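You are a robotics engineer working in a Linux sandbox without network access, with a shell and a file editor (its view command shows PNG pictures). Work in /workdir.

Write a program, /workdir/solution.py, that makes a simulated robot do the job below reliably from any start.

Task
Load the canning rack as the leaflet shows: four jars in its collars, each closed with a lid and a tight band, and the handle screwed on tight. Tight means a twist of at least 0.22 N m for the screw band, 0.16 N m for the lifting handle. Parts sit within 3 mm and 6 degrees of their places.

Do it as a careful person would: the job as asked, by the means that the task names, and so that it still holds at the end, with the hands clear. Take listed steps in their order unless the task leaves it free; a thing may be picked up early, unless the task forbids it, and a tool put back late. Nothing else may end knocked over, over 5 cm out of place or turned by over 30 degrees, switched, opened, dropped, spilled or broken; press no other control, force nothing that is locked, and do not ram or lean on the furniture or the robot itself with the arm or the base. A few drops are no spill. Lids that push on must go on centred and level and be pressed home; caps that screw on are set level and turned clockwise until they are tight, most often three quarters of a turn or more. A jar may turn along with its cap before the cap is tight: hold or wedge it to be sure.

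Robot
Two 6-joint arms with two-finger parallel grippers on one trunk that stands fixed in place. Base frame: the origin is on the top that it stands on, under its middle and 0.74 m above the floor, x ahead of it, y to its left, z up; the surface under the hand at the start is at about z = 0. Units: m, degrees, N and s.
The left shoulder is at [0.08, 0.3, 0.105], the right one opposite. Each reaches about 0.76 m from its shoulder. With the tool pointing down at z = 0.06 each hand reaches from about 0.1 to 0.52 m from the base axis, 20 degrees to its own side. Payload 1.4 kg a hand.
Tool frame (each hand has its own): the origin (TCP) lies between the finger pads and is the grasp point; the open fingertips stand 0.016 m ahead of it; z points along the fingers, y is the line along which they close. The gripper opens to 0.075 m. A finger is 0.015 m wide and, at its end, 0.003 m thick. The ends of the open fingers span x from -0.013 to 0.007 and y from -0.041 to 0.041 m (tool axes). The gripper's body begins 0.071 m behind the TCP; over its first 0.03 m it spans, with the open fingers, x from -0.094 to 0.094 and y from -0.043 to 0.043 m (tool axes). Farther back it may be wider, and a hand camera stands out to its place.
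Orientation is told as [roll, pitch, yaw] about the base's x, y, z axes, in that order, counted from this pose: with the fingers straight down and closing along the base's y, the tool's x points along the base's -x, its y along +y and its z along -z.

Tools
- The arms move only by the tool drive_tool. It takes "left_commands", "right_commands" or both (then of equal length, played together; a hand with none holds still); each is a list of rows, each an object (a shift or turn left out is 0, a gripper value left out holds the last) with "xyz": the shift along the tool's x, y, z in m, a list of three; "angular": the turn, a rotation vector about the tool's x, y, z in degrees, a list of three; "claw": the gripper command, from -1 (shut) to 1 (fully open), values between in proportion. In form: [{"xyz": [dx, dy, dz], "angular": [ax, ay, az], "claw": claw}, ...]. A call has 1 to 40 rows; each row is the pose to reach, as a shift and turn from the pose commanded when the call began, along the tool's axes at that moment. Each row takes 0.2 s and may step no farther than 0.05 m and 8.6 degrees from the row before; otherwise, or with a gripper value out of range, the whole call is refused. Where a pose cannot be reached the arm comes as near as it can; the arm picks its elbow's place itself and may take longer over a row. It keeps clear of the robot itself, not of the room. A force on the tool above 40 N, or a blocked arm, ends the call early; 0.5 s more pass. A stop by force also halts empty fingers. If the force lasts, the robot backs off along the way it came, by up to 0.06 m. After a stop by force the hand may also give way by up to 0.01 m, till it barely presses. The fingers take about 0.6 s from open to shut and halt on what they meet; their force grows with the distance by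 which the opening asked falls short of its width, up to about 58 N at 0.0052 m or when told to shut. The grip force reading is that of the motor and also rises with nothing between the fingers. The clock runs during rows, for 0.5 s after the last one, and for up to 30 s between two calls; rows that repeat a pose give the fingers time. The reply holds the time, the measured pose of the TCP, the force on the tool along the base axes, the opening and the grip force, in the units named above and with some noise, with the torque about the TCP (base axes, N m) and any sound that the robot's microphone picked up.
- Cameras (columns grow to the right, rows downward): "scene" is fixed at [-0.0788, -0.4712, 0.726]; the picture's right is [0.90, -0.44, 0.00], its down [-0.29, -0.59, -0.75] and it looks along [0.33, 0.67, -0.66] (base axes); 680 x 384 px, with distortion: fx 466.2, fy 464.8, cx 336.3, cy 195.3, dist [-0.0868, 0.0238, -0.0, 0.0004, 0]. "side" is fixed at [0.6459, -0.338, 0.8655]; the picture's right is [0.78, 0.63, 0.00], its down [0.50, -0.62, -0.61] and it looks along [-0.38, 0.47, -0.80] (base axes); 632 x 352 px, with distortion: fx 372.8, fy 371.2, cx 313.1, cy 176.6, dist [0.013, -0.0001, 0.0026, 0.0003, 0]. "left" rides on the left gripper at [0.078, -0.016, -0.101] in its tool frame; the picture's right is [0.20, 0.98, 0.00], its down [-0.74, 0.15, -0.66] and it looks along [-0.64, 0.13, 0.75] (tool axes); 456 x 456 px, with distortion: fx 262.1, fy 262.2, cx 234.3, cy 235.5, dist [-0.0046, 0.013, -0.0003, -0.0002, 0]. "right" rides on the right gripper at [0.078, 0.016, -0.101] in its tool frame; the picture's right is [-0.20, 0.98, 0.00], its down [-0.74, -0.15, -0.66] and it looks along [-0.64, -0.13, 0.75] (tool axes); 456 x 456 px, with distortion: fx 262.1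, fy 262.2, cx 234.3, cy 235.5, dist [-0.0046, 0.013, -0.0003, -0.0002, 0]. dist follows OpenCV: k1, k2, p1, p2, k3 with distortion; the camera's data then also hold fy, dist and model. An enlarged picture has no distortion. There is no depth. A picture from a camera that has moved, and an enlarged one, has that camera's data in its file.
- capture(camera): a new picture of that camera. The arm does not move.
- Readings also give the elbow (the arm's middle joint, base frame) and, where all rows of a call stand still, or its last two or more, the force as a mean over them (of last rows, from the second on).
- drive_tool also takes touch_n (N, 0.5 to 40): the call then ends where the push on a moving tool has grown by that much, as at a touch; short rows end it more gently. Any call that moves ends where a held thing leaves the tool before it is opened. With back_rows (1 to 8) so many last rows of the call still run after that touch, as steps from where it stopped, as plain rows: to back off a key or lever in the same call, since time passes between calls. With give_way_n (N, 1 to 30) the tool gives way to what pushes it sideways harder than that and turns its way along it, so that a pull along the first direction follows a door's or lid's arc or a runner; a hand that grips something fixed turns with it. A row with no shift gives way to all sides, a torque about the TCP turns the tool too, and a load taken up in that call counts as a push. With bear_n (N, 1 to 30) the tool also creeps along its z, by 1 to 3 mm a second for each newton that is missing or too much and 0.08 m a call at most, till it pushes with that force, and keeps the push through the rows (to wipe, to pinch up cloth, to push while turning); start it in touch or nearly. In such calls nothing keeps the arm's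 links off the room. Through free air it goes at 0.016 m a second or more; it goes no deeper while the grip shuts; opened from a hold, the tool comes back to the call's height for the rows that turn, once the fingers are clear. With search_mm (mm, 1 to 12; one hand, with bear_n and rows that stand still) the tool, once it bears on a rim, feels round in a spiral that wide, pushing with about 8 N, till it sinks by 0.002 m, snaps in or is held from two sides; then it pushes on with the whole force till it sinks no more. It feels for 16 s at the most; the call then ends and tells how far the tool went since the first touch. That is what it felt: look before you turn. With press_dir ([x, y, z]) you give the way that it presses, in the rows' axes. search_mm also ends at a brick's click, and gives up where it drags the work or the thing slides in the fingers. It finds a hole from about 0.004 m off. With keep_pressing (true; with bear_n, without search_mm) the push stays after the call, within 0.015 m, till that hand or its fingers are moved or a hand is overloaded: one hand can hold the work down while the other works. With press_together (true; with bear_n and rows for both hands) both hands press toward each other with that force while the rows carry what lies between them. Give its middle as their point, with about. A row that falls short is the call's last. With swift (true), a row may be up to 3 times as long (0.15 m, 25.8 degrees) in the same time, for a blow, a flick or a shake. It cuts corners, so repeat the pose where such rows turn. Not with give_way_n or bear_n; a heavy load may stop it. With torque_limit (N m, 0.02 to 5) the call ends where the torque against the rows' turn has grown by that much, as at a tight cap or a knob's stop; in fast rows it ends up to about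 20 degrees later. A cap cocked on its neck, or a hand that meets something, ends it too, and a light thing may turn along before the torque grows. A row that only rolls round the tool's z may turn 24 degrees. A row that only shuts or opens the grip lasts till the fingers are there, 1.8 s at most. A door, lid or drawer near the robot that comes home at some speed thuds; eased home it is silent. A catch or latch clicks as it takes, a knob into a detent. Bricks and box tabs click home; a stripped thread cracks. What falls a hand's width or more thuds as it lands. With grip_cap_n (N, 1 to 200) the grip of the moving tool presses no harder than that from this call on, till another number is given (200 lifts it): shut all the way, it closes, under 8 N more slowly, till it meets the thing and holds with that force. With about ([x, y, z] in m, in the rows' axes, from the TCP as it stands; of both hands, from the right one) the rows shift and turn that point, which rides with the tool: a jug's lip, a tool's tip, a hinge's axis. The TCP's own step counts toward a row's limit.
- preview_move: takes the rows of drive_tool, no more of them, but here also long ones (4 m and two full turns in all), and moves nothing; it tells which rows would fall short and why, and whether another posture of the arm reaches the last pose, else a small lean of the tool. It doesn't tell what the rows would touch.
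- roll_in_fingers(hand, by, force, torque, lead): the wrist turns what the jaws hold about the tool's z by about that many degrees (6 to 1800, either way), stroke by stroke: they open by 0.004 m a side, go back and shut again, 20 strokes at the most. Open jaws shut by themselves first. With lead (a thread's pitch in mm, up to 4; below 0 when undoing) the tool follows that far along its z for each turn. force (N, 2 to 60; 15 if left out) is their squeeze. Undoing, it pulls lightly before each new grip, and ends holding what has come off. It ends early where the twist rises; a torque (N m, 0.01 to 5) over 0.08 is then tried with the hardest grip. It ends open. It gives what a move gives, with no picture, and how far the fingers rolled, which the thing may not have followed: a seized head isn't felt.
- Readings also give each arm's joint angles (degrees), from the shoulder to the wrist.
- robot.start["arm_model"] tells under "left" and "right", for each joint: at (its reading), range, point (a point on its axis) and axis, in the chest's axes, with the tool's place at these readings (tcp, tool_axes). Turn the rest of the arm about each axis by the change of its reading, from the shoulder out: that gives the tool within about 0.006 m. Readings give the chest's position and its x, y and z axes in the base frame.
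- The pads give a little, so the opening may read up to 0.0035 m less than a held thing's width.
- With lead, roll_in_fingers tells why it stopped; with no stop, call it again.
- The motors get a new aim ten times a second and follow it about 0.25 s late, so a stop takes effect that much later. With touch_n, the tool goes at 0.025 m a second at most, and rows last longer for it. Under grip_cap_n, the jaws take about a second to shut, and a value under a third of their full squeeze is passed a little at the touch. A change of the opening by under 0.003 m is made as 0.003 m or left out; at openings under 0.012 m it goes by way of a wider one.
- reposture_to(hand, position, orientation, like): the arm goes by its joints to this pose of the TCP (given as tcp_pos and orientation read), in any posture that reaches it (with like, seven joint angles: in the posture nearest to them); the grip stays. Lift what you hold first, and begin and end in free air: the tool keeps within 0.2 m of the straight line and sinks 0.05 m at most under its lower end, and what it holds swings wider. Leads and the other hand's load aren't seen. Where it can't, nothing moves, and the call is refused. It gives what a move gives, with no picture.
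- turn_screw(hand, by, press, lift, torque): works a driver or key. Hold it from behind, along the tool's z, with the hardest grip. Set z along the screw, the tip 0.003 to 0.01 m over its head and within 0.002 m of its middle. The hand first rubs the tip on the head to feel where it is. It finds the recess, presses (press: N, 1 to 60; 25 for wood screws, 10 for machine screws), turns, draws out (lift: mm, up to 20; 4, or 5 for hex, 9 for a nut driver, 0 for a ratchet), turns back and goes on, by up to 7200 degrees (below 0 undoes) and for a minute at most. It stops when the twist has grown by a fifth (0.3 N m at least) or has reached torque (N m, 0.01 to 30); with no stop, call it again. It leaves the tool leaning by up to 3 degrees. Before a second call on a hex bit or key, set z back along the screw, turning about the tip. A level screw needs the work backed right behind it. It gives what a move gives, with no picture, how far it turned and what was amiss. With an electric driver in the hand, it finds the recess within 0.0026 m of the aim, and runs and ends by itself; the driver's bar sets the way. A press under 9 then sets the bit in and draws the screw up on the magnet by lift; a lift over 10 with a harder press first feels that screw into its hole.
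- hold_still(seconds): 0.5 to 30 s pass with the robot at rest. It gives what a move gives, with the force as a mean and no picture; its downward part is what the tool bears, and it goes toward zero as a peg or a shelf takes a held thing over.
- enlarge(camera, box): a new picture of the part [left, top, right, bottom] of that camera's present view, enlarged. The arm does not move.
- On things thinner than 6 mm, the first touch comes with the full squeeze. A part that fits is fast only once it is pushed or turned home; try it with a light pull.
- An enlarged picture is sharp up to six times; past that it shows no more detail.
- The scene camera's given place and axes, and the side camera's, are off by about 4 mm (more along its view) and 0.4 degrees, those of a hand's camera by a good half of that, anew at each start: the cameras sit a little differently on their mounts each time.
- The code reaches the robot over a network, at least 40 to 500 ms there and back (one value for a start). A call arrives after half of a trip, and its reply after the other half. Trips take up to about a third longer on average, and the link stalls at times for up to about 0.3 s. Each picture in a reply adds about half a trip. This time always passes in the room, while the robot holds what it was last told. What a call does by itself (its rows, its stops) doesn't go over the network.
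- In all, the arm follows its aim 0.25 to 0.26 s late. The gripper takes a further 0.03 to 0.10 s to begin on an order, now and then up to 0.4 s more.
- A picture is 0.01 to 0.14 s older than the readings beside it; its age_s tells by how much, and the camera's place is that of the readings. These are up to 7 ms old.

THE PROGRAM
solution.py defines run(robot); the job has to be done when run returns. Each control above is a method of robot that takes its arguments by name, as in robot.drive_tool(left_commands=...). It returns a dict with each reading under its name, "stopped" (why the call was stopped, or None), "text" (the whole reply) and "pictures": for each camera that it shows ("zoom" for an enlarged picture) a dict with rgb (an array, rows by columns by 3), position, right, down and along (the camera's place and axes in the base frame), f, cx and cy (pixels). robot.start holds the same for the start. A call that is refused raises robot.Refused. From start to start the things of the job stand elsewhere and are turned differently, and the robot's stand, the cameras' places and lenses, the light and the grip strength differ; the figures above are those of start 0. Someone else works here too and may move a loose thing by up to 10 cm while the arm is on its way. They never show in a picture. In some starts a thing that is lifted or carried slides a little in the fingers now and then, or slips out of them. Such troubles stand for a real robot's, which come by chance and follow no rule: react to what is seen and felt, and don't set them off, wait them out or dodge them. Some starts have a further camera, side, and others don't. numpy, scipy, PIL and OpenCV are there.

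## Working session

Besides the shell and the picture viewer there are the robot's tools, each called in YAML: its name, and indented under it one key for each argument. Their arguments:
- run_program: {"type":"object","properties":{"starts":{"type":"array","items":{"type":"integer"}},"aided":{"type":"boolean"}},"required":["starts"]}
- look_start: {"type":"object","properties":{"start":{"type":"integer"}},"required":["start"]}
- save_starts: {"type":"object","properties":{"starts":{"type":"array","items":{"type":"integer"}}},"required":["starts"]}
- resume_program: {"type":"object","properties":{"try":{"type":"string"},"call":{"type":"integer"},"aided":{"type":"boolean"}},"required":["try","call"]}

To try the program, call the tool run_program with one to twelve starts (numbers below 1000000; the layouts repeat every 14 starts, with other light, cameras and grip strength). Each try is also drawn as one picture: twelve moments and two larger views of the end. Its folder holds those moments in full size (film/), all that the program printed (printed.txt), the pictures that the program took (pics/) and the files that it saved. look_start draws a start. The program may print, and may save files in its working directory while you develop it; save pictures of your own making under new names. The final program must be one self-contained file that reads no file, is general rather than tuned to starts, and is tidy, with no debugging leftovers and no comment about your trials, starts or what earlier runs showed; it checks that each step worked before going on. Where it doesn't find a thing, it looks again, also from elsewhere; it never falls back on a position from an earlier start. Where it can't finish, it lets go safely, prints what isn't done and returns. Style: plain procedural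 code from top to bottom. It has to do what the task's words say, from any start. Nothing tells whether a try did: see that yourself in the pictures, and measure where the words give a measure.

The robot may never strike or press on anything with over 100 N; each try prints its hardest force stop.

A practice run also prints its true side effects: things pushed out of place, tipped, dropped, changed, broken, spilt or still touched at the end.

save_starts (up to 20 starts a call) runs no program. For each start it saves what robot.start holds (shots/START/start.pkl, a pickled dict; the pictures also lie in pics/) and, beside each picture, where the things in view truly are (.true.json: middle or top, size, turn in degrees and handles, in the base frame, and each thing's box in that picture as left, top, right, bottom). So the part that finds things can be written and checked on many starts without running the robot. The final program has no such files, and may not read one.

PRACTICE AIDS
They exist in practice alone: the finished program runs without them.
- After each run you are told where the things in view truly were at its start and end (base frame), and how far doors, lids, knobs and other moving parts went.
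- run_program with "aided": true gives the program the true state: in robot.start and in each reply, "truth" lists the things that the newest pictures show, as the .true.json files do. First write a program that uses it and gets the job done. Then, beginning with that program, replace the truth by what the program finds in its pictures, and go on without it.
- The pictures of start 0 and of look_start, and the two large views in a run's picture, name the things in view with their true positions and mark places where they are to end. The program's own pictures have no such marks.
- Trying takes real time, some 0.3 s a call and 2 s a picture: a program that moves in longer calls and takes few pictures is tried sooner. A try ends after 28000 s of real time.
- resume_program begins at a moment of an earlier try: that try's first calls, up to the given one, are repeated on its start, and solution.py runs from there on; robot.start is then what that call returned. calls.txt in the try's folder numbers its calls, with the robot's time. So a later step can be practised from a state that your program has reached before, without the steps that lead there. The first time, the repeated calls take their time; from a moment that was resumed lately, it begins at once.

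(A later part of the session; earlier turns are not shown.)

View /workdir/tmp/a.png

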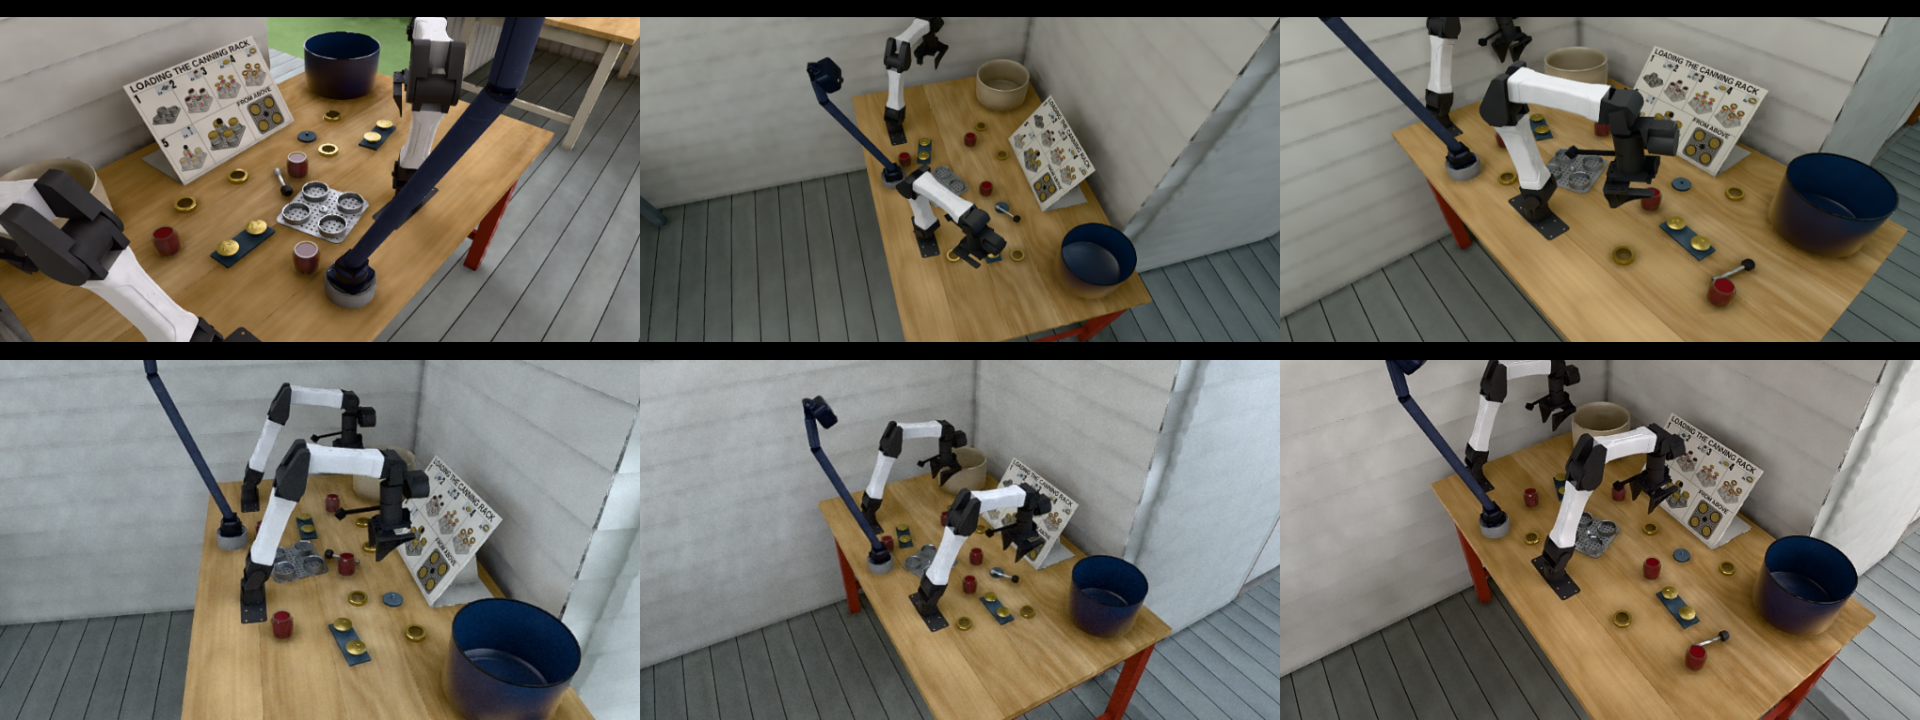

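```bash
cd /workdir; ls; ls src; wc -l src/*; cat mk.sh; cat src/p0_head.py src/p1_kin.py
```

```text
__pycache__
dev.py
exp.py
geo.py
grid0.py
kin0.py
layouts.pkl
lib.py
lib0.py
mk.sh
mont.py
pics
runs
shots
show.py
solution.py
src
start0
t1.py
t10.py
t11.py
t12.py
t13.py
t14.py
t15.py
t16.py
t17.py
t18.py
t19.py
t2.py
t20.py
t21.py
t3.py
t4.py
t5.py
t6.py
t7.py
t8.py
t9.py
tmp
p0_head.py
p1_kin.py
p2_vision.py
p3_motion.py
p5_calib.py
   36 src/p0_head.py
  107 src/p1_kin.py
  183 src/p2_vision.py
  130 src/p3_motion.py
   73 src/p5_calib.py
  529 total
#!/bin/sh
# usage: mk.sh exp.py  -> dev build ; mk.sh -> final build
cd /workdir
if [ -n "$1" ]; then cat src/p*.py dev.py "$@" > solution.py; else cat src/p*.py > solution.py; fi
python3 -m py_compile solution.py
"""Loads the canning rack as its leaflet shows: jars, lids, screw bands, then the lifting handle.

Units are metres and radians unless a name says otherwise. A pose is a pair (position, axes), the
axes being the columns of a rotation matrix. "Read" poses are those that the motors report; all
others are true poses, got from the read ones through a calibration on the rack's hole pattern.
"""
import cv2
import numpy as np
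from scipy import ndimage
from scipy.optimize import least_squares
from scipy.spatial import cKDTree
from scipy.spatial.transform import Rotation

# The robot.
HANDS = ("left", "right")
SIDE = {"left": 1, "right": -1}
BASE_X, BASE_Y = 0.06, 0.3
SHOULDER_OUT, SHOULDER_UP = 0.02, 0.105
UPPER_ARM, FOREARM, WRIST_LINK = 0.264, 0.25224, 0.0741
ELBOW_KINK = np.arctan2(0.06, 0.245)
WRIST_TO_TCP = np.array([0.044, 0.0, 0.1662])
JOINT_LOW = np.radians([-140, -88, 2, -88, -88, -118])
JOINT_HIGH = np.radians([140, 118, 175, 88, 88, 118])
TOOL_DOWN = np.diag([-1.0, 1.0, -1.0])
CAMERA_PLACE = np.array([0.0782, -0.0162, -0.1006])
CAMERA_RIGHT = np.array([0.203, 0.9792, 0.0])
CAMERA_ALONG = np.array([-0.6425, 0.1331, 0.7546])
OPENING = 0.075
UP = np.array([0.0, 0.0, 1.0])

# The rack and its parts.
HOLE_PITCH, HOLE_ROWS = 0.14 / 11, 12
PLATE_TOP, PLATE_HALF = 0.004, 0.085
COLLAR_OFFSET, COLLAR_INNER, COLLAR_OUTER, COLLAR_TOP = 0.046, 0.029, 0.032, 0.024
BOSS_RADIUS, BOSS_TOP, STUD_TOP = 0.01, 0.012, 0.023


# ---------------------------------------------------------------- geometry and kinematics

def turn(vector):
    """The rotation matrix of a rotation vector."""
    return cv2.Rodrigues(np.array(vector, float))[0]


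def turn_between(a, b):
    """The rotation vector, in base axes, that takes the axes a to the axes b."""
    return Rotation.from_matrix(b @ a.T).as_rotvec()


def unit(v):
    return v / np.linalg.norm(v, axis=-1, keepdims=True)


def wrap(angle):
    return (angle + np.pi) % (2 * np.pi) - np.pi


def at_height(point, z):
    return np.array([point[0], point[1], z])


def tool_axes(yaw, lean=0.0):
    """Fingers down and closing level; the camera looks toward yaw, and lean tips the fingers that way."""
    return turn(UP * yaw) @ turn([0, -lean, 0]) @ TOOL_DOWN


def arm_base(hand):
    return np.array([BASE_X, SIDE[hand] * BASE_Y, 0.0])


def bearing(hand, point):
    """Direction and level distance of a point from the arm's base."""
    d = point[:2] - arm_base(hand)[:2]
    return np.arctan2(d[1], d[0]), np.hypot(*d)


def forward(hand, q):
    """The TCP's pose at the joint angles q (base, shoulder, elbow, wrist pitch, wrist yaw, roll)."""
    slopes = np.array([q[1], q[1] + q[2] - ELBOW_KINK, q[1] + q[2] + q[3]])
    lengths = np.array([UPPER_ARM, FOREARM, WRIST_LINK])
    swing = turn(UP * q[0])
    wrist = swing @ [SHOULDER_OUT + lengths @ np.sin(slopes), 0, SHOULDER_UP + lengths @ np.cos(slopes)]
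    axes = swing @ turn([0, slopes[2], 0]) @ turn([q[4], 0, 0]) @ turn(UP * q[5])
    return arm_base(hand) + wrist + axes @ WRIST_TO_TCP, axes


def inverse(hand, pose):
    """Joint angles for a pose, elbow up; the elbow's is below its range where the pose is too far."""
    wrist = pose[0] - pose[1] @ WRIST_TO_TCP - arm_base(hand)
    swing = np.arctan2(wrist[1], wrist[0])
    m = turn(-UP * swing) @ pose[1]
    slope = np.arctan2(m[0, 2], m[2, 2]) % (2 * np.pi)
    out = np.hypot(wrist[0], wrist[1]) - SHOULDER_OUT - WRIST_LINK * np.sin(slope)
    up = wrist[2] - SHOULDER_UP - WRIST_LINK * np.cos(slope)
    cosine = (out ** 2 + up ** 2 - UPPER_ARM ** 2 - FOREARM ** 2) / (2 * UPPER_ARM * FOREARM)
    bend = np.arccos(np.clip(cosine, -1, 1))
    shoulder = np.arctan2(out, up) - np.arctan2(FOREARM * np.sin(bend), UPPER_ARM + FOREARM * np.cos(bend))
    elbow = bend + ELBOW_KINK if cosine < 1 else 1 - cosine
    return np.array([swing, shoulder, elbow, slope - shoulder - elbow,
                     -np.arcsin(m[1, 2]), np.arctan2(m[1, 0], m[1, 1])])


def true_pose(hand, errors, read):
    """Where the TCP truly is at a read pose. errors: six joint offsets, the base's tilt and shift."""
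    position, axes = forward(hand, inverse(hand, read) + errors[:6])
    tilt = turn([errors[6], errors[7], 0])
    return arm_base(hand) + errors[8:11] + tilt @ (position - arm_base(hand)), tilt @ axes


def joints_for(arm, pose):
    """The joint readings at which the TCP is truly at this pose."""
    hand, errors = arm["hand"], arm["errors"]
    tilt = turn([errors[6], errors[7], 0]).T
    level = arm_base(hand) + tilt @ (pose[0] - arm_base(hand) - errors[8:11]), tilt @ pose[1]
    return inverse(hand, level) - errors[:6]


def joint_room(q):
    """How far the tightest joint is from its end; a nearly stretched elbow counts as near its end."""
    return min(np.min(q - JOINT_LOW), np.min(JOINT_HIGH - q), (q[2] - ELBOW_KINK - np.radians(12)) / 2)


def camera_mount(hand, errors):
    """The hand camera's pose in the tool frame. errors[11:] are its shift and turn on the mount."""
    mirror = np.array([1, SIDE[hand], 1])
    along = unit(CAMERA_ALONG * mirror)
    down = unit(np.cross(along, CAMERA_RIGHT * mirror * SIDE[hand]))
    axes = np.stack([np.cross(down, along), down, along], 1)
    return CAMERA_PLACE * mirror + errors[11:14], turn(errors[14:17]) @ axes


def compose(a, b):
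    return a[0] + a[1] @ b[0], a[1] @ b[1]


def invert(a):
    return -a[1].T @ a[0], a[1].T


def read_pose(reply, hand):
    angles = Rotation.from_euler("xyz", reply[hand + "_orientation"], degrees=True)
    return np.array(reply[hand + "_tcp_pos"], float), angles.as_matrix() @ TOOL_DOWN
```

```bash
cd /workdir; cat src/p2_vision.py src/p3_motion.py
```

```text
# ---------------------------------------------------------------- pictures

def make_view(picture, pose):
    """A picture together with its lens and the pose of its camera."""
    lens = np.array([[picture["f"], 0, picture["cx"]], [0, picture.get("fy", picture["f"]), picture["cy"]],
                     [0, 0, 1]], float)
    return {"rgb": np.asarray(picture["rgb"], np.float32), "lens": lens, "pose": pose,
            "dist": np.array(picture.get("dist", np.zeros(5)), float)}


def fixed_view(picture):
    axes = np.stack([picture["right"], picture["down"], picture["along"]], 1)
    return make_view(picture, (np.array(picture["position"], float), Rotation.from_matrix(axes).as_matrix()))


def project(view, points):
    """Pixel positions of points; those behind the camera or far to its side land outside the picture."""
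    local = (np.asarray(points) - view["pose"][0]) @ view["pose"][1]
    depth = np.maximum(local[..., 2], 1e-6)
    x, y = np.clip(local[..., 0] / depth, -2, 2), np.clip(local[..., 1] / depth, -2, 2)
    k1, k2, p1, p2, k3 = view["dist"]
    r2 = x * x + y * y
    gain = 1 + r2 * (k1 + r2 * (k2 + r2 * k3))
    u = x * gain + 2 * p1 * x * y + p2 * (r2 + 2 * x * x)
    v = y * gain + 2 * p2 * x * y + p1 * (r2 + 2 * y * y)
    lens = view["lens"]
    return np.stack([lens[0, 0] * u + lens[0, 2], lens[1, 1] * v + lens[1, 2]], -1)


def sight_lines(view, pixels):
    flat = cv2.undistortPoints(np.asarray(pixels, float).reshape(-1, 1, 2), view["lens"], view["dist"])
    return unit(np.c_[flat.reshape(-1, 2), np.ones(len(flat))]) @ view["pose"][1].T


def on_level(view, pixels, z):
    """Where the sight lines through pixels meet the level z."""
    lines = sight_lines(view, pixels)
    return view["pose"][0] + lines * ((z - view["pose"][0][2]) / lines[:, 2])[:, None]


def sample(image, pixels):
    """The picture's values at pixel positions given as a rows by columns by 2 array."""
    pixels = pixels.astype(np.float32)
    return cv2.remap(image, pixels[..., 0], pixels[..., 1], cv2.INTER_CUBIC, borderMode=cv2.BORDER_REPLICATE)


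def in_picture(view, pixels, border=1):
    rows, columns = view["rgb"].shape[:2]
    return np.all((pixels >= border) & (pixels <= np.array([columns, rows]) - 1 - border), -1)


def level_grid(centre, half, step):
    """Points of a level square about centre: rows run along x and columns along y."""
    ticks = np.arange(-round(half / step), round(half / step) + 1) * step
    return np.asarray(centre) + np.stack(np.broadcast_arrays(ticks[:, None], ticks[None, :], 0.0), -1)


def circle(radius, count):
    angles = np.arange(count) * 2 * np.pi / count
    return radius * np.stack([np.cos(angles), np.sin(angles), 0 * angles], 1)


# ---------------------------------------------------------------- the rack's holes

def find_holes(view, centre, half):
    """Pixel positions of dark dots of the holes' size on the level of the rack's plate."""
    step = 0.0005
    grid = level_grid(at_height(centre, PLATE_TOP), half, step)
    pixels = project(view, grid)
    grey = np.maximum(sample(view["rgb"], pixels).mean(2), 0) + 8
    shade = np.log(grey)
    smooth = cv2.GaussianBlur(shade, (0, 0), 2.2)
    blob = cv2.GaussianBlur(shade, (0, 0), 5.8) - cv2.GaussianBlur(shade, (0, 0), 2.9)
    inside = ndimage.minimum_filter(in_picture(view, pixels), 17, mode="constant")
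    inside[:10], inside[-10:], inside[:, :10], inside[:, -10:] = False, False, False, False
    ring = np.round(circle(8.5, 12)).astype(int)
    down, across = np.mgrid[-7:8, -7:8]
    dots = []
    for row, column in zip(*np.nonzero((blob == ndimage.maximum_filter(blob, 9)) & (blob > 0.05) & inside)):
        around = np.sort(smooth[row + ring[:, 0], column + ring[:, 1]])
        if around[0] - smooth[row, column] < 0.3:
            continue
        light, dark = np.exp(around[3]), np.exp(smooth[row, column])
        patch = grey[row - 7:row + 8, column - 7:column + 8]
        weight = np.clip(0.75 - (patch - dark) / (light - dark), 0, 0.5) * (np.hypot(down, across) < 7.2)
        shift = np.array([(weight * down).sum(), (weight * across).sum(), 0]) / weight.sum()
        dots.append(grid[row, column] + shift * step)
    return project(view, np.array(dots).reshape(-1, 3))


def grow_lattice(points, seed, side):
    """Number the points that lie on the square lattice through seed with this side, growing outward."""
    mapping = np.array([[side[0], -side[1], seed[0]], [side[1], side[0], seed[1]], [0, 0, 1]])
    for reach, slack in ((1.5, 0.2), (2.5, 0.2), (4, 0.2), (6, 0.2), (9, 0.17), (16, 0.14), (16, 0.1)):
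        exact = cv2.perspectiveTransform(points[None], np.linalg.inv(mapping))[0]
        index = np.round(exact)
        good = (np.hypot(*(exact - index).T) < slack) & (np.hypot(*index.T) < reach)
        design = np.c_[index[good], np.ones(good.sum())]
        if good.sum() < 3 or np.linalg.matrix_rank(design) < 3:
            return np.zeros(len(points), bool), index
        mapping = np.vstack([np.linalg.lstsq(design, points[good], rcond=None)[0].T, [0, 0, 1]])
        if good.sum() >= 14 and np.linalg.svd(index[good] - index[good].mean(0))[1][1] > 4:
            mapping = cv2.findHomography(index[good], points[good])[0]
        if mapping is None or abs(np.linalg.det(mapping)) < 1e-9:
            return np.zeros(len(points), bool), index
    return good, index


def hole_is_hidden(places, eye):
    """Whether holes (in the rack's frame) are missing or hidden from the eye by the boss or a collar."""
    hidden = (np.abs(places[:, :2]).max(1) > HOLE_PITCH * HOLE_ROWS / 2) | (np.hypot(*places[:, :2].T) < BOSS_RADIUS)
    at_rim = places + (eye - places) * (COLLAR_TOP - PLATE_TOP) / (eye[2] - PLATE_TOP)
    for collar in collar_places((np.zeros(3), np.eye(3))):
        foot, rim = np.hypot(*(places - collar)[:, :2].T), np.hypot(*(at_rim - collar)[:, :2].T)
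        hidden |= (np.minimum(foot, rim) < COLLAR_OUTER) & (np.maximum(foot, rim) > COLLAR_INNER)
    return hidden


def collar_places(rack):
    corners = np.array([[1, 1, 0], [-1, 1, 0], [-1, -1, 0], [1, -1, 0]]) * COLLAR_OFFSET
    return rack[0] + corners @ rack[1].T


def solve_camera(view, points, pixels, guess):
    """The camera pose that sees points at pixels, and the median error in pixels."""
    shift, axes = invert(guess)
    spin, shift = cv2.Rodrigues(axes)[0], shift.reshape(3, 1).copy()
    keep = np.ones(len(points), bool)
    for _ in range(3):
        _, spin, shift = cv2.solvePnP(points[keep], pixels[keep], view["lens"], view["dist"], spin, shift, True)
        pose = invert((shift.ravel(), turn(spin.ravel())))
        error = np.hypot(*(project({**view, "pose": pose}, points) - pixels).T)
        keep = error < max(3 * np.median(error), 0.15)
    return pose, np.median(error)


def sight_rack(view, centre, half, known=None, trusted=True):
    """The rack's pose as this view has it, from the holes near centre; None if they do not tell.

    The pose has all six freedoms, so that it shows the error of the camera's pose as well. An earlier
    pose settles which of the four like sides is which and, if trusted, a count of the rows left in doubt.
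    """
    pixels = find_holes(view, centre, half)
    if len(pixels) < 10:
        return None
    points = on_level(view, pixels, PLATE_TOP)[:, :2]
    gaps, near = cKDTree(points).query(points, 4)
    misfit = np.abs(gaps[:, 1:3] / HOLE_PITCH - 1).max(1)
    seeds = np.argsort(misfit + 0.1 * np.abs(gaps[:, 3] / HOLE_PITCH - 1))[:12]
    good, index = max((grow_lattice(points, points[k], points[near[k, 1]] - points[k]) for k in seeds),
                      key=lambda fit: fit[0].sum())
    if good.sum() < 10:
        return None
    points, pixels = points[good], pixels[good]
    lattice = np.c_[index[good] * HOLE_PITCH, np.full(len(points), PLATE_TOP)]
    affine = np.linalg.lstsq(np.c_[lattice[:, :2], np.ones(len(points))], points, rcond=None)[0]
    rough = at_height(affine[2], 0), turn(UP * np.arctan2(affine[0, 1], affine[0, 0]))
    eye, error = solve_camera(view, lattice, pixels, compose(invert(rough), view["pose"]))
    found = compose(view["pose"], invert(eye))
    if error > 0.6 or found[1][2, 2] < np.cos(np.radians(12)) or abs(found[0][2]) > 0.04:
        return None
    choices = []
    for i in np.arange(-HOLE_ROWS, HOLE_ROWS) + 0.5:
        for j in np.arange(-HOLE_ROWS, HOLE_ROWS) + 0.5:
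            middle = np.array([i, j, 0]) * HOLE_PITCH
            if (np.abs(lattice - middle).max(1) > HOLE_PITCH * HOLE_ROWS / 2).sum() > 3:
                continue
            place = found[0] + found[1] @ middle
            misses = hole_is_hidden(lattice - middle, eye[0] - middle).sum()
            moved = known is None or not trusted or np.hypot(*(place - known[0])[:2]) > HOLE_PITCH / 2
            choices.append((misses + 3.5 * moved, misses, place))
    choices.sort(key=lambda choice: choice[0])
    if not choices or choices[0][1] > 0.15 * len(lattice) or (choices[1:] and choices[1][0] - choices[0][0] < 3):
        return None
    quarters = [found[1] @ turn(UP * k * np.pi / 2) for k in range(4)]
    axes = max(quarters, key=lambda m: m[:, 0] @ (np.eye(3) if known is None else known[1])[:, 0])
    return choices[0][2], axes


def levelled(pose):
    return at_height(pose[0], 0), turn(UP * np.arctan2(pose[1][1, 0] - pose[1][0, 1], pose[1][0, 0] + pose[1][1, 1]))


# ---------------------------------------------------------------- moving and looking

def make_arms(robot):
    """Each arm's state; the latest reply is shared between them."""
    reply = dict(robot.start)
    views = {hand: make_view(robot.start["pictures"][hand], None) for hand in HANDS}
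    return {hand: {"robot": robot, "hand": hand, "errors": np.zeros(17), "reply": reply, "lens": view["lens"],
                   "pixels": np.array(view["rgb"].shape[1::-1])} for hand, view in views.items()}


def reading(arm, name):
    return arm["reply"][arm["hand"] + "_" + name]


def tcp_pose(arm):
    return true_pose(arm["hand"], arm["errors"], read_pose(arm["reply"], arm["hand"]))


def joints_now(arm):
    return inverse(arm["hand"], read_pose(arm["reply"], arm["hand"]))


def reaches(arm, pose, room=0.02):
    return joint_room(joints_for(arm, pose)) > room


def within_reach(arm, pose):
    """The pose, shifted toward the middle of the arm's range by as much as it needs."""
    direction, distance = bearing(arm["hand"], pose[0])
    step = 0.005 * np.sign(0.28 - distance) * np.array([np.cos(direction), np.sin(direction), 0])
    shifted = [(pose[0] + count * step, pose[1]) for count in range(int(abs(0.28 - distance) / 0.005) + 1)]
    return next((each for each in shifted if reaches(arm, each, 0.05)), shifted[-1])


def drive(arm, rows, **options):
    arm["reply"].update(arm["robot"].drive_tool(**{arm["hand"] + "_commands": rows}, **options))
    return arm["reply"]["stopped"]


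def row_to(start, pose):
    """The drive_tool row that leads from one pose to another."""
    return {"xyz": ((pose[0] - start[0]) @ start[1]).tolist(),
            "angular": np.degrees(turn_between(start[1], pose[1]) @ start[1]).tolist()}


def joint_path(corners, step=np.radians(2)):
    path = [corners[0]]
    for a, b in zip(corners, corners[1:]):
        path.extend(np.linspace(a, b, int(np.abs(b - a).max() / step) + 2)[1:])


def follow(arm, corners, stride=0.04, claw=None, **options):
    """Move through these joint angles, easing in and out. Returns why it stopped, or None."""
    path = joint_path([joints_now(arm)] + list(corners))
    poses = [forward(arm["hand"], q) for q in path]
    steps = [max(np.linalg.norm(b[0] - a[0]) / stride, np.linalg.norm(turn_between(a[1], b[1])) / np.radians(7.8))
             for a, b in zip(poses, poses[1:])]
    progress = np.r_[0, np.cumsum(steps)]
    ease = min(0.5, progress[-1] / 3)
    marks = np.r_[np.linspace(ease, progress[-1] - ease, int(progress[-1] - 2 * ease) + 2), progress[-1]]
    poses = [forward(arm["hand"], [np.interp(mark, progress, angle) for angle in path.T]) for mark in marks]
    start = forward(arm["hand"], path[0])
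    while poses:
        batch, poses = poses[:40], poses[40:]
        rows = [row_to(start, pose) for pose in batch]
        stopped = drive(arm, rows if claw is None else [{**row, "claw": claw} for row in rows], **options)
        if stopped:
            return stopped
        start = batch[-1]
    return None


def slide(arm, pose, stride=0.02, **options):
    """Move in a straight line to a pose near by. Returns why it stopped, or None."""
    start = tcp_pose(arm)
    spin = turn_between(start[1], pose[1])
    parts = np.linspace(0, 1, int(np.linalg.norm(pose[0] - start[0]) / 0.02) + 2)[1:]
    corners = [joints_for(arm, (start[0] + part * (pose[0] - start[0]), turn(part * spin) @ start[1])) for part in parts]
    return follow(arm, corners, stride, **options)


def settle(arm, pose, within=0.0007, tries=4):
    """Work the joints' friction out until the TCP rests at the pose; returns the distance left."""
    aim = forward(arm["hand"], joints_for(arm, pose))
    for attempt in range(tries + 1):
        now = read_pose(arm["reply"], arm["hand"])
        gap, twist = np.linalg.norm(aim[0] - now[0]), np.linalg.norm(turn_between(now[1], aim[1]))
        if attempt == tries or (gap < within and twist < np.radians(0.6)):
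            return gap
        if gap > 0.01 or twist > np.radians(4):
            slide(arm, pose)
        else:
            part = 1 if gap > 0.0025 else 0.7
            drive(arm, [{name: [part * value for value in values] for name, values in row_to(now, aim).items()}] * 2)


def set_fingers(arm, opening, **options):
    drive(arm, [{"claw": float(np.clip(2 * opening / OPENING - 1, -1, 1))}] * 2, **options)


def camera_pose(arm):
    return compose(tcp_pose(arm), camera_mount(arm["hand"], arm["errors"]))


def look(arm, box=None):
    """A new view from the hand's camera, of the whole picture or of an enlarged box."""
    robot, hand = arm["robot"], arm["hand"]
    if box is None:
        picture = robot.capture(camera=hand)["pictures"][hand]
    else:
        picture = robot.enlarge(camera=hand, box=[int(value) for value in box])["pictures"]["zoom"]
    return {**make_view(picture, camera_pose(arm)), "hand": hand, "read": read_pose(arm["reply"], hand),
            "opening": reading(arm, "gripper_width")}


def look_at(arm, point, half):
    """An enlarged view of what lies within half of a point."""
    whole = {"lens": arm["lens"], "dist": np.zeros(5), "pose": camera_pose(arm)}
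    size = np.clip(arm["lens"][0, 0] * half / (np.asarray(point) - whole["pose"][0]).dot(whole["pose"][1][:, 2]), 40, 220)
    middle = np.clip(project(whole, point), size, arm["pixels"] - size)
    return look(arm, np.r_[middle - size, middle + size])


def looking_pose(arm, point, height, lean, twist=0.0, off=np.radians(20)):
    """The pose at this height from which the camera has the point that far off the fingers' direction."""
    axes = tool_axes(bearing(arm["hand"], point)[0], lean) @ turn(UP * twist)
    sight, camera = axes @ [-np.sin(off), 0, np.cos(off)], axes @ (CAMERA_PLACE * [1, 0, 1])
    return point - camera + sight * (height + camera[2] - point[2]) / sight[2], axes
```

```bash
cd /workdir; cat src/p5_calib.py; cat src/dev.py 2>/dev/null || cat dev.py; cat exp.py 2>/dev/null || cat src/exp.py
```

```text
# ---------------------------------------------------------------- calibration

ERROR_SPREAD = np.r_[[np.radians(1.5)] * 6, [np.radians(0.4)] * 2, [0.002] * 3, [0.0025] * 3, [np.radians(0.2)] * 3]


def fit_errors(sightings, rack):
    """The arms' errors and the rack's pose that best explain the sightings, and how badly they do.

    sightings holds for each hand a list of pairs: the read pose, and the rack's pose in the camera.
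    """
    def unpack(values):
        return (dict(zip(sightings, values[3:].reshape(-1, 17))),
                (rack[0] + [values[0], values[1], 0], turn(UP * values[2]) @ rack[1]))

    def misfit(values):
        errors, placed = unpack(values)
        terms = [own / ERROR_SPREAD for own in errors.values()]
        for hand, own in errors.items():
            mount = camera_mount(hand, own)
            for read, seen in sightings[hand]:
                position, axes = compose(compose(true_pose(hand, own, read), mount), seen)
                twist = turn_between(placed[1], axes)
                twist[2] = wrap(4 * twist[2]) / 4
                terms += [(position - placed[0]) / 0.0006, twist / np.radians(0.2)]
        return np.concatenate(terms)

    scale = np.r_[0.01, 0.01, 0.03, np.tile(ERROR_SPREAD, len(sightings))]
    fit = least_squares(misfit, 0 * scale, x_scale=scale, loss="soft_l1", f_scale=2)
    return *unpack(fit.x), np.sqrt(np.mean(fit.fun ** 2))


def calibration_views(arm, centre):
    """Five unlike poses from which the hand's camera sees the rack."""
    least = np.clip(140 * (bearing(arm["hand"], centre)[1] - 0.37), 0, 35)
    return [within_reach(arm, looking_pose(arm, centre, height + least / 1500, np.radians(lean + least),
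                                           np.radians(twist), np.radians(20 - least / 4)))
            for height, lean, twist in ((0.12, 5, 0), (0.115, 0, 75), (0.14, 25, 0), (0.115, 0, -75), (0.105, 0, 0))]


def sight_rack_all_round(world, arm):
    """Sightings of the rack from five poses that agree with each other; None if there are none."""
    sightings = []
    for count in range(15):
        travel(world, arm, calibration_views(arm, world["rack"][0])[count % 5])
        drive(arm, [{}])
        view = look(arm)
        seen = sight_rack(view, world["rack"][0], 0.2, world["rack"], False)
        if seen is None:
            continue
        world["rack"] = levelled(seen)
        sightings = sightings[-4:] + [(view["read"], compose(invert(view["pose"]), seen))]
        if len(sightings) == 5 and fit_errors({arm["hand"]: sightings}, world["rack"])[2] < 1.3:
            return sightings
    return None


def calibrate(world):
    """Find both arms' errors on the rack. An arm looks anew if the rack was moved since its turn."""
    arms, sightings = world["arms"], {}
    for hand in sorted(HANDS, key=lambda hand: bearing(hand, world["rack"][0])[1]) * 3:
        found = sight_rack_all_round(world, arms[hand])
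        if found:
            sightings[hand] = found
        if len(sightings) == 2:
            errors, rack, misfit = fit_errors(sightings, world["rack"])
            if misfit < 1.3:
                world["rack"] = rack
                for name in HANDS:
                    arms[name]["errors"] = errors[name]
                return True
    return False

import pickle, time, os
np.set_printoptions(suppress=True,linewidth=200,precision=2)
_LOG=open('log.txt','a')
def log(*a):
    print(*a,file=_LOG,flush=True)
SAVE={}
def keep(name,view,**kw):
    v=dict(view); v['rgb']=v['rgb'].astype(np.uint8); v.update(kw); SAVE[name]=v; pickle.dump(SAVE,open('out.pkl','wb'))
def truth(reply,name):
    return [t for t in reply['truth'] if t['name']==name]
def near(reply,name,p):
    return min(truth(reply,name),key=lambda t:np.linalg.norm(np.array(t['centre'])[:2]-np.array(p)[:2]))
def status(arm,tag=''):
    r=arm['reply']; h=arm['hand']; p,R=tcp_pose(arm)
    log(tag,'t',r['time_s'],'tcp',p*1000,'tilt',np.degrees(R[:2,2]),'F',r[h+'_contact_force'],'M',r[h+'_moment'],'w',r[h+'_gripper_width'],'g',r[h+'_grasp_force'],r['stopped'],{k:v for k,v in r.items() if not k.startswith(('left','right','chest')) and k not in('text','truth','pictures','stopped','time_s')})
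def tell(reply,name,p):
    t=near(reply,name,p); log('   TRUTH',name,t['centre'],'yaw',t['yaw'],'tilt',t['tilt'],{k:v for k,v in t.items() if k not in('name','centre','size','yaw','tilt','foot_top_z')}); return t
def zoom_scene(robot,X,w,name,cam='scene',start=None):
    v=fixed_view(robot.capture(camera=cam)['pictures'][cam]); u=project(v,np.array(X,float)); 
    r=robot.enlarge(camera=cam,box=[int(u[0]-w),int(u[1]-w),int(u[0]+w),int(u[1]+w)]); keep(name,fixed_view(r['pictures']['zoom'])); return r
def hover(arm,p,roll=0,lean=0):
    p=np.array(p,float); return p,tool_axes(bearing(arm['hand'],p)[0]+np.radians(roll),np.radians(lean))
def goto(arm,pose,**k):
    q=joints_for(arm,pose); assert joint_room(q)>0,(pose,np.degrees(q)); s=follow(arm,[q],**k); assert not s,s
def calib(arm,rack):
    S=[]
    for roll,lean,z,back in ((0,5,0.11,0),(-80,0,0.1,0),(0,25,0.12,0.05),(80,0,0.1,0),(0,0,0.09,0.04)):
        p,R=hover(arm,at_height(rack[0],z),roll,lean); p=p+back*R[:,0]*[1,1,0]
        goto(arm,(p,R)); drive(arm,[{}]); v=look(arm); x=sight_rack(v,rack[0])
        pose=x['pose']; pose=(pose[0],max([pose[1]@turn(UP*k*np.pi/2) for k in range(4)],key=lambda m:m[:,0]@rack[1][:,0]))
        S.append((read_pose(arm['reply'],arm['hand']),compose(invert(v['pose']),pose)))
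    arm['errors'],rack,e=fit_errors(arm['hand'],S,rack,np.array([0.0004,0.0004,0.005]))
    log('errors',np.degrees(arm['errors'][:8]),arm['errors'][8:14]*1000,np.degrees(arm['errors'][14:]),rack[0]*1000,e)
    return rack
def both(robot,c,names=('screw band','currant jelly jar','sealing lid','canning rack')):
    r=robot.capture(camera='scene'); s='      '
    for n in names:
        try:
            t=near(r,n,c); s+=f"{n.split()[-1]} {t['centre']} y{t['yaw']} t{t['tilt']} | "
        except Exception as e: s+='no '+n+' | '
    log(s)
def spin_rows(arm,centre,yaw0,yaw1,z0,z1,step=8):
    n=int(abs(np.degrees(yaw1-yaw0))/step)+1
    start=read_pose(arm['reply'],arm['hand'])
    return [row_to(start,forward(arm['hand'],joints_for(arm,(at_height(centre,z0+(z1-z0)*k/n),tool_axes(yaw0+(yaw1-yaw0)*k/n))))) for k in range(1,n+1)]
def yaw_now(arm):
    R=tcp_pose(arm)[1]; return np.arctan2(-R[0,1],R[1,1])
def rel(robot,col):
    r=robot.capture(camera='scene'); b=near(r,'screw band',col); j=near(r,'currant jelly jar',col); k=near(r,'canning rack',col)
    log('      rel',(b['yaw']-j['yaw']+180)%360-180,'band',b['centre'],b['yaw'],b['tilt'],'jar',j['centre'],j['yaw'],j['tilt'],'rack',k['centre'],k['yaw'],k['tilt'])
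def gauge(arm,n=8):
    robot=arm['robot']; out=[]
    for k in range(n):
        drive(arm,[{'angular':[0,0,(2.37 if k<n/2 else -1.91)]}])
        r=robot.capture(camera=arm['hand']); p=tcp_pose(arm)[0]; b=near(r,'screw band',p); j=near(r,'currant jelly jar',p)
        out.append((b['yaw']-j['yaw']+180)%360-180)
    log('      GAUGE',np.mean(out),out,'tilt',b['tilt'],j['tilt'],b['centre'],j['centre'])
STIFF=np.array([160,200,160,14,12,8.])
def pushing(hand,q,force):
    tip=forward(hand,q)[0]
    return q+np.array([(forward(hand,q+1e-5*e)[0]-tip)@force/1e-5 for e in np.eye(6)])/STIFF
def calib_far(arm,rack):
    S=[]; h=arm['hand']; b,r=bearing(h,rack[0]); d=np.array([np.cos(b),np.sin(b),0])
    for roll,lean,z,back,side in ((0,25,0.13,0.09,0),(-70,25,0.13,0.09,0.03),(0,45,0.17,0.12,0),(70,25,0.13,0.09,-0.03),(0,15,0.11,0.12,0.0)):
        back=max(back-0.5*(0.57-r),0.02)
        p=at_height(rack[0],z)-d*back+side*np.cross(UP,d); A=tool_axes(b,np.radians(lean))@turn(UP*np.radians(roll))
        goto(arm,(p,A)); drive(arm,[{}]); v=look(arm); x=sight_rack(v,rack[0])
        if not x: log('no rack'); continue
        pose=x['pose']; pose=(pose[0],max([pose[1]@turn(UP*k*np.pi/2) for k in range(4)],key=lambda m:m[:,0]@rack[1][:,0]))
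        S.append((read_pose(arm['reply'],h),compose(invert(v['pose']),pose)))
    arm['errors'],rk,e=fit_errors(h,S,rack,np.array([0.0002,0.0002,0.002]))
    log('errors',np.degrees(arm['errors'][:8]),arm['errors'][8:14]*1000,np.degrees(arm['errors'][14:]),rk[0]*1000,e)
def about_rows(arm,point,angle,sink=0,step=7):
    """rows that turn the tool about the vertical through point"""
    n=int(abs(np.degrees(angle))/step)+1; start=read_pose(arm['reply'],arm['hand']); p,A=tcp_pose(arm); rows=[]
    for k in range(1,n+1):
        T=turn(UP*angle*k/n); pose=(point+T@(p-point)-UP*sink*k/n,T@A); q=joints_for(arm,pose); assert joint_room(q)>0,np.degrees(q)
        rows.append(row_to(start,forward(arm['hand'],q)))
    return rows
def hrel(arm,c):
    r=arm['robot'].capture(camera=arm['hand']); b=near(r,'lifting handle',c); k=near(r,'canning rack',c)
    log('      rel',(b['yaw']-k['yaw']+180)%360-180,'handle',b['centre'],b['yaw'],b['tilt'],'rack',k['centre'],k['yaw'],k['tilt'],'toolyaw',np.degrees(yaw_now(arm)))
def hgauge(arm,n=6):
    robot=arm['robot']; r=robot.capture(camera=arm['hand']); p=tcp_pose(arm)[0]; b=near(r,'lifting handle',p); j=near(r,'canning rack',p)
def stance(hand,swing,radius,z,lean,roll=0):
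    b=SIDE[hand]*np.radians(swing)
    return arm_base(hand)+[radius*np.cos(b),radius*np.sin(b),z],tool_axes(b+np.radians(roll),np.radians(lean))
def tucked(arm,pose):
    b,r=bearing(arm['hand'],pose[0]); d=max(r-0.3,0)
    p=pose[0]-d*np.array([np.cos(b),np.sin(b),0]); return within_reach(arm,(at_height(p,max(p[2],0.135)),pose[1]))
def safe(arm,pose):
    now=tcp_pose(arm); b0,r0=bearing(arm['hand'],now[0]); b1,r1=bearing(arm['hand'],pose[0]); via=[]
    if max(r0,r1)>0.345 and abs(b1-b0)>0.15: via=[tucked(arm,now),tucked(arm,pose)]
    s=follow(arm,[joints_for(arm,p) for p in via+[pose]]); assert not s,s
def travel(world,arm,pose):
    other=[a for a in world['arms'].values() if a is not arm][0]; P=stance(other['hand'],55,0.2,0.16,5)
    if np.linalg.norm(tcp_pose(other)[0]-P[0])>0.2: safe(other,P)
    safe(arm,pose)
_fit=fit_errors; FITS=[]
def fit_errors(s,r):
    x=_fit(s,r); log('fit',list(s),x[1][0]*1000,x[2]); FITS.append(dict(s)); return x
def run(robot):
    A=make_arms(robot); views=[]; world={'arms':A}; T=[]; rng=np.random.default_rng(int(1e4*reading(A['left'],'tcp_pos')[2]))
    cap=robot.capture; last={}
    class Spy:
        def __getattr__(s,n):
            f=getattr(robot,n)
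            def g(**k):
                r=f(**k)
                if n in('capture','enlarge'): last['truth']=r['truth']
                return r
            return g
    for a in A.values(): a['robot']=Spy()
    def store(v,tag,lst,**k):
        v=dict(v,rgb=v['rgb'].astype(np.uint8),tag=tag,truth=last['truth'],**k); lst.append(v)
        for t in last['truth']:
            if not any(o['name']==t['name'] and np.linalg.norm(np.array(o['centre'])-t['centre'])<0.02 for o in T): T.append(t)
    for h in HANDS: store(look(A[h]),'start',views)
    for h in HANDS:
        arm=A[h]
        for s in ((60,0.33,0.17,10),(25,0.33,0.17,10),(-10,0.33,0.17,10),(-45,0.33,0.17,10),(-65,0.17,0.16,3),(-25,0.17,0.16,3),(15,0.17,0.16,3),(55,0.17,0.16,3),(90,0.17,0.16,3)):
            travel(world,arm,stance(h,*s)); v=look(arm); store(v,str(s),views)
            x=sight_rack(v,on_level(v,[[228,110]],0)[0],0.2)
            if x: world['rack']=levelled(x); log('rack',h,s,x[0])
    out={'views':views,'close':[]}; pickle.dump(out,open('survey.pkl','wb'))
    log('calibrated',calibrate(world)); out.update(errors={h:A[h]['errors'] for h in HANDS},rack=world['rack'],sightings=FITS[-1],rack_truth=near(last,'canning rack',world['rack'][0]))
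    log(out['rack_truth'],world['rack'][0])
    for h in HANDS: e=A[h]['errors']; log(np.degrees(e[:8]),e[8:14]*1000,np.degrees(e[14:]))
    pickle.dump(out,open('survey.pkl','wb'))
    todo=[t for t in T if t['name'] in('currant jelly jar','sealing lid','screw band','lifting handle')]
    for h in HANDS:
        arm=A[h]; mine=[t for t in todo if min(HANDS,key=lambda k:bearing(k,np.array(t['centre']))[1])==h]
        for t in sorted(mine,key=lambda t:bearing(h,np.array(t['centre']))[0]):
            c=np.array(t['centre']); z=0.12 if 'jar' in t['name'] else 0.1; roll=0 if c[0]>0.38 else rng.uniform(-60,60)
            for lean in range(25 if c[0]>0.38 else 0,45,5):
                R=tool_axes(bearing(h,c)[0]+np.radians(roll),np.radians(lean)); P=(c+R[:,2]*(z-c[2])/R[2,2],R)
                if reaches(arm,P): break
            else: continue
            travel(world,arm,P); drive(arm,[{}]); store(look(arm),t['name'],out['close'],aim=c); store(look_at(arm,c,0.07 if 'handle' in t['name'] else 0.05),t['name'],out['close'],aim=c,zoom=True)
    pickle.dump(out,open('survey.pkl','wb'))
```

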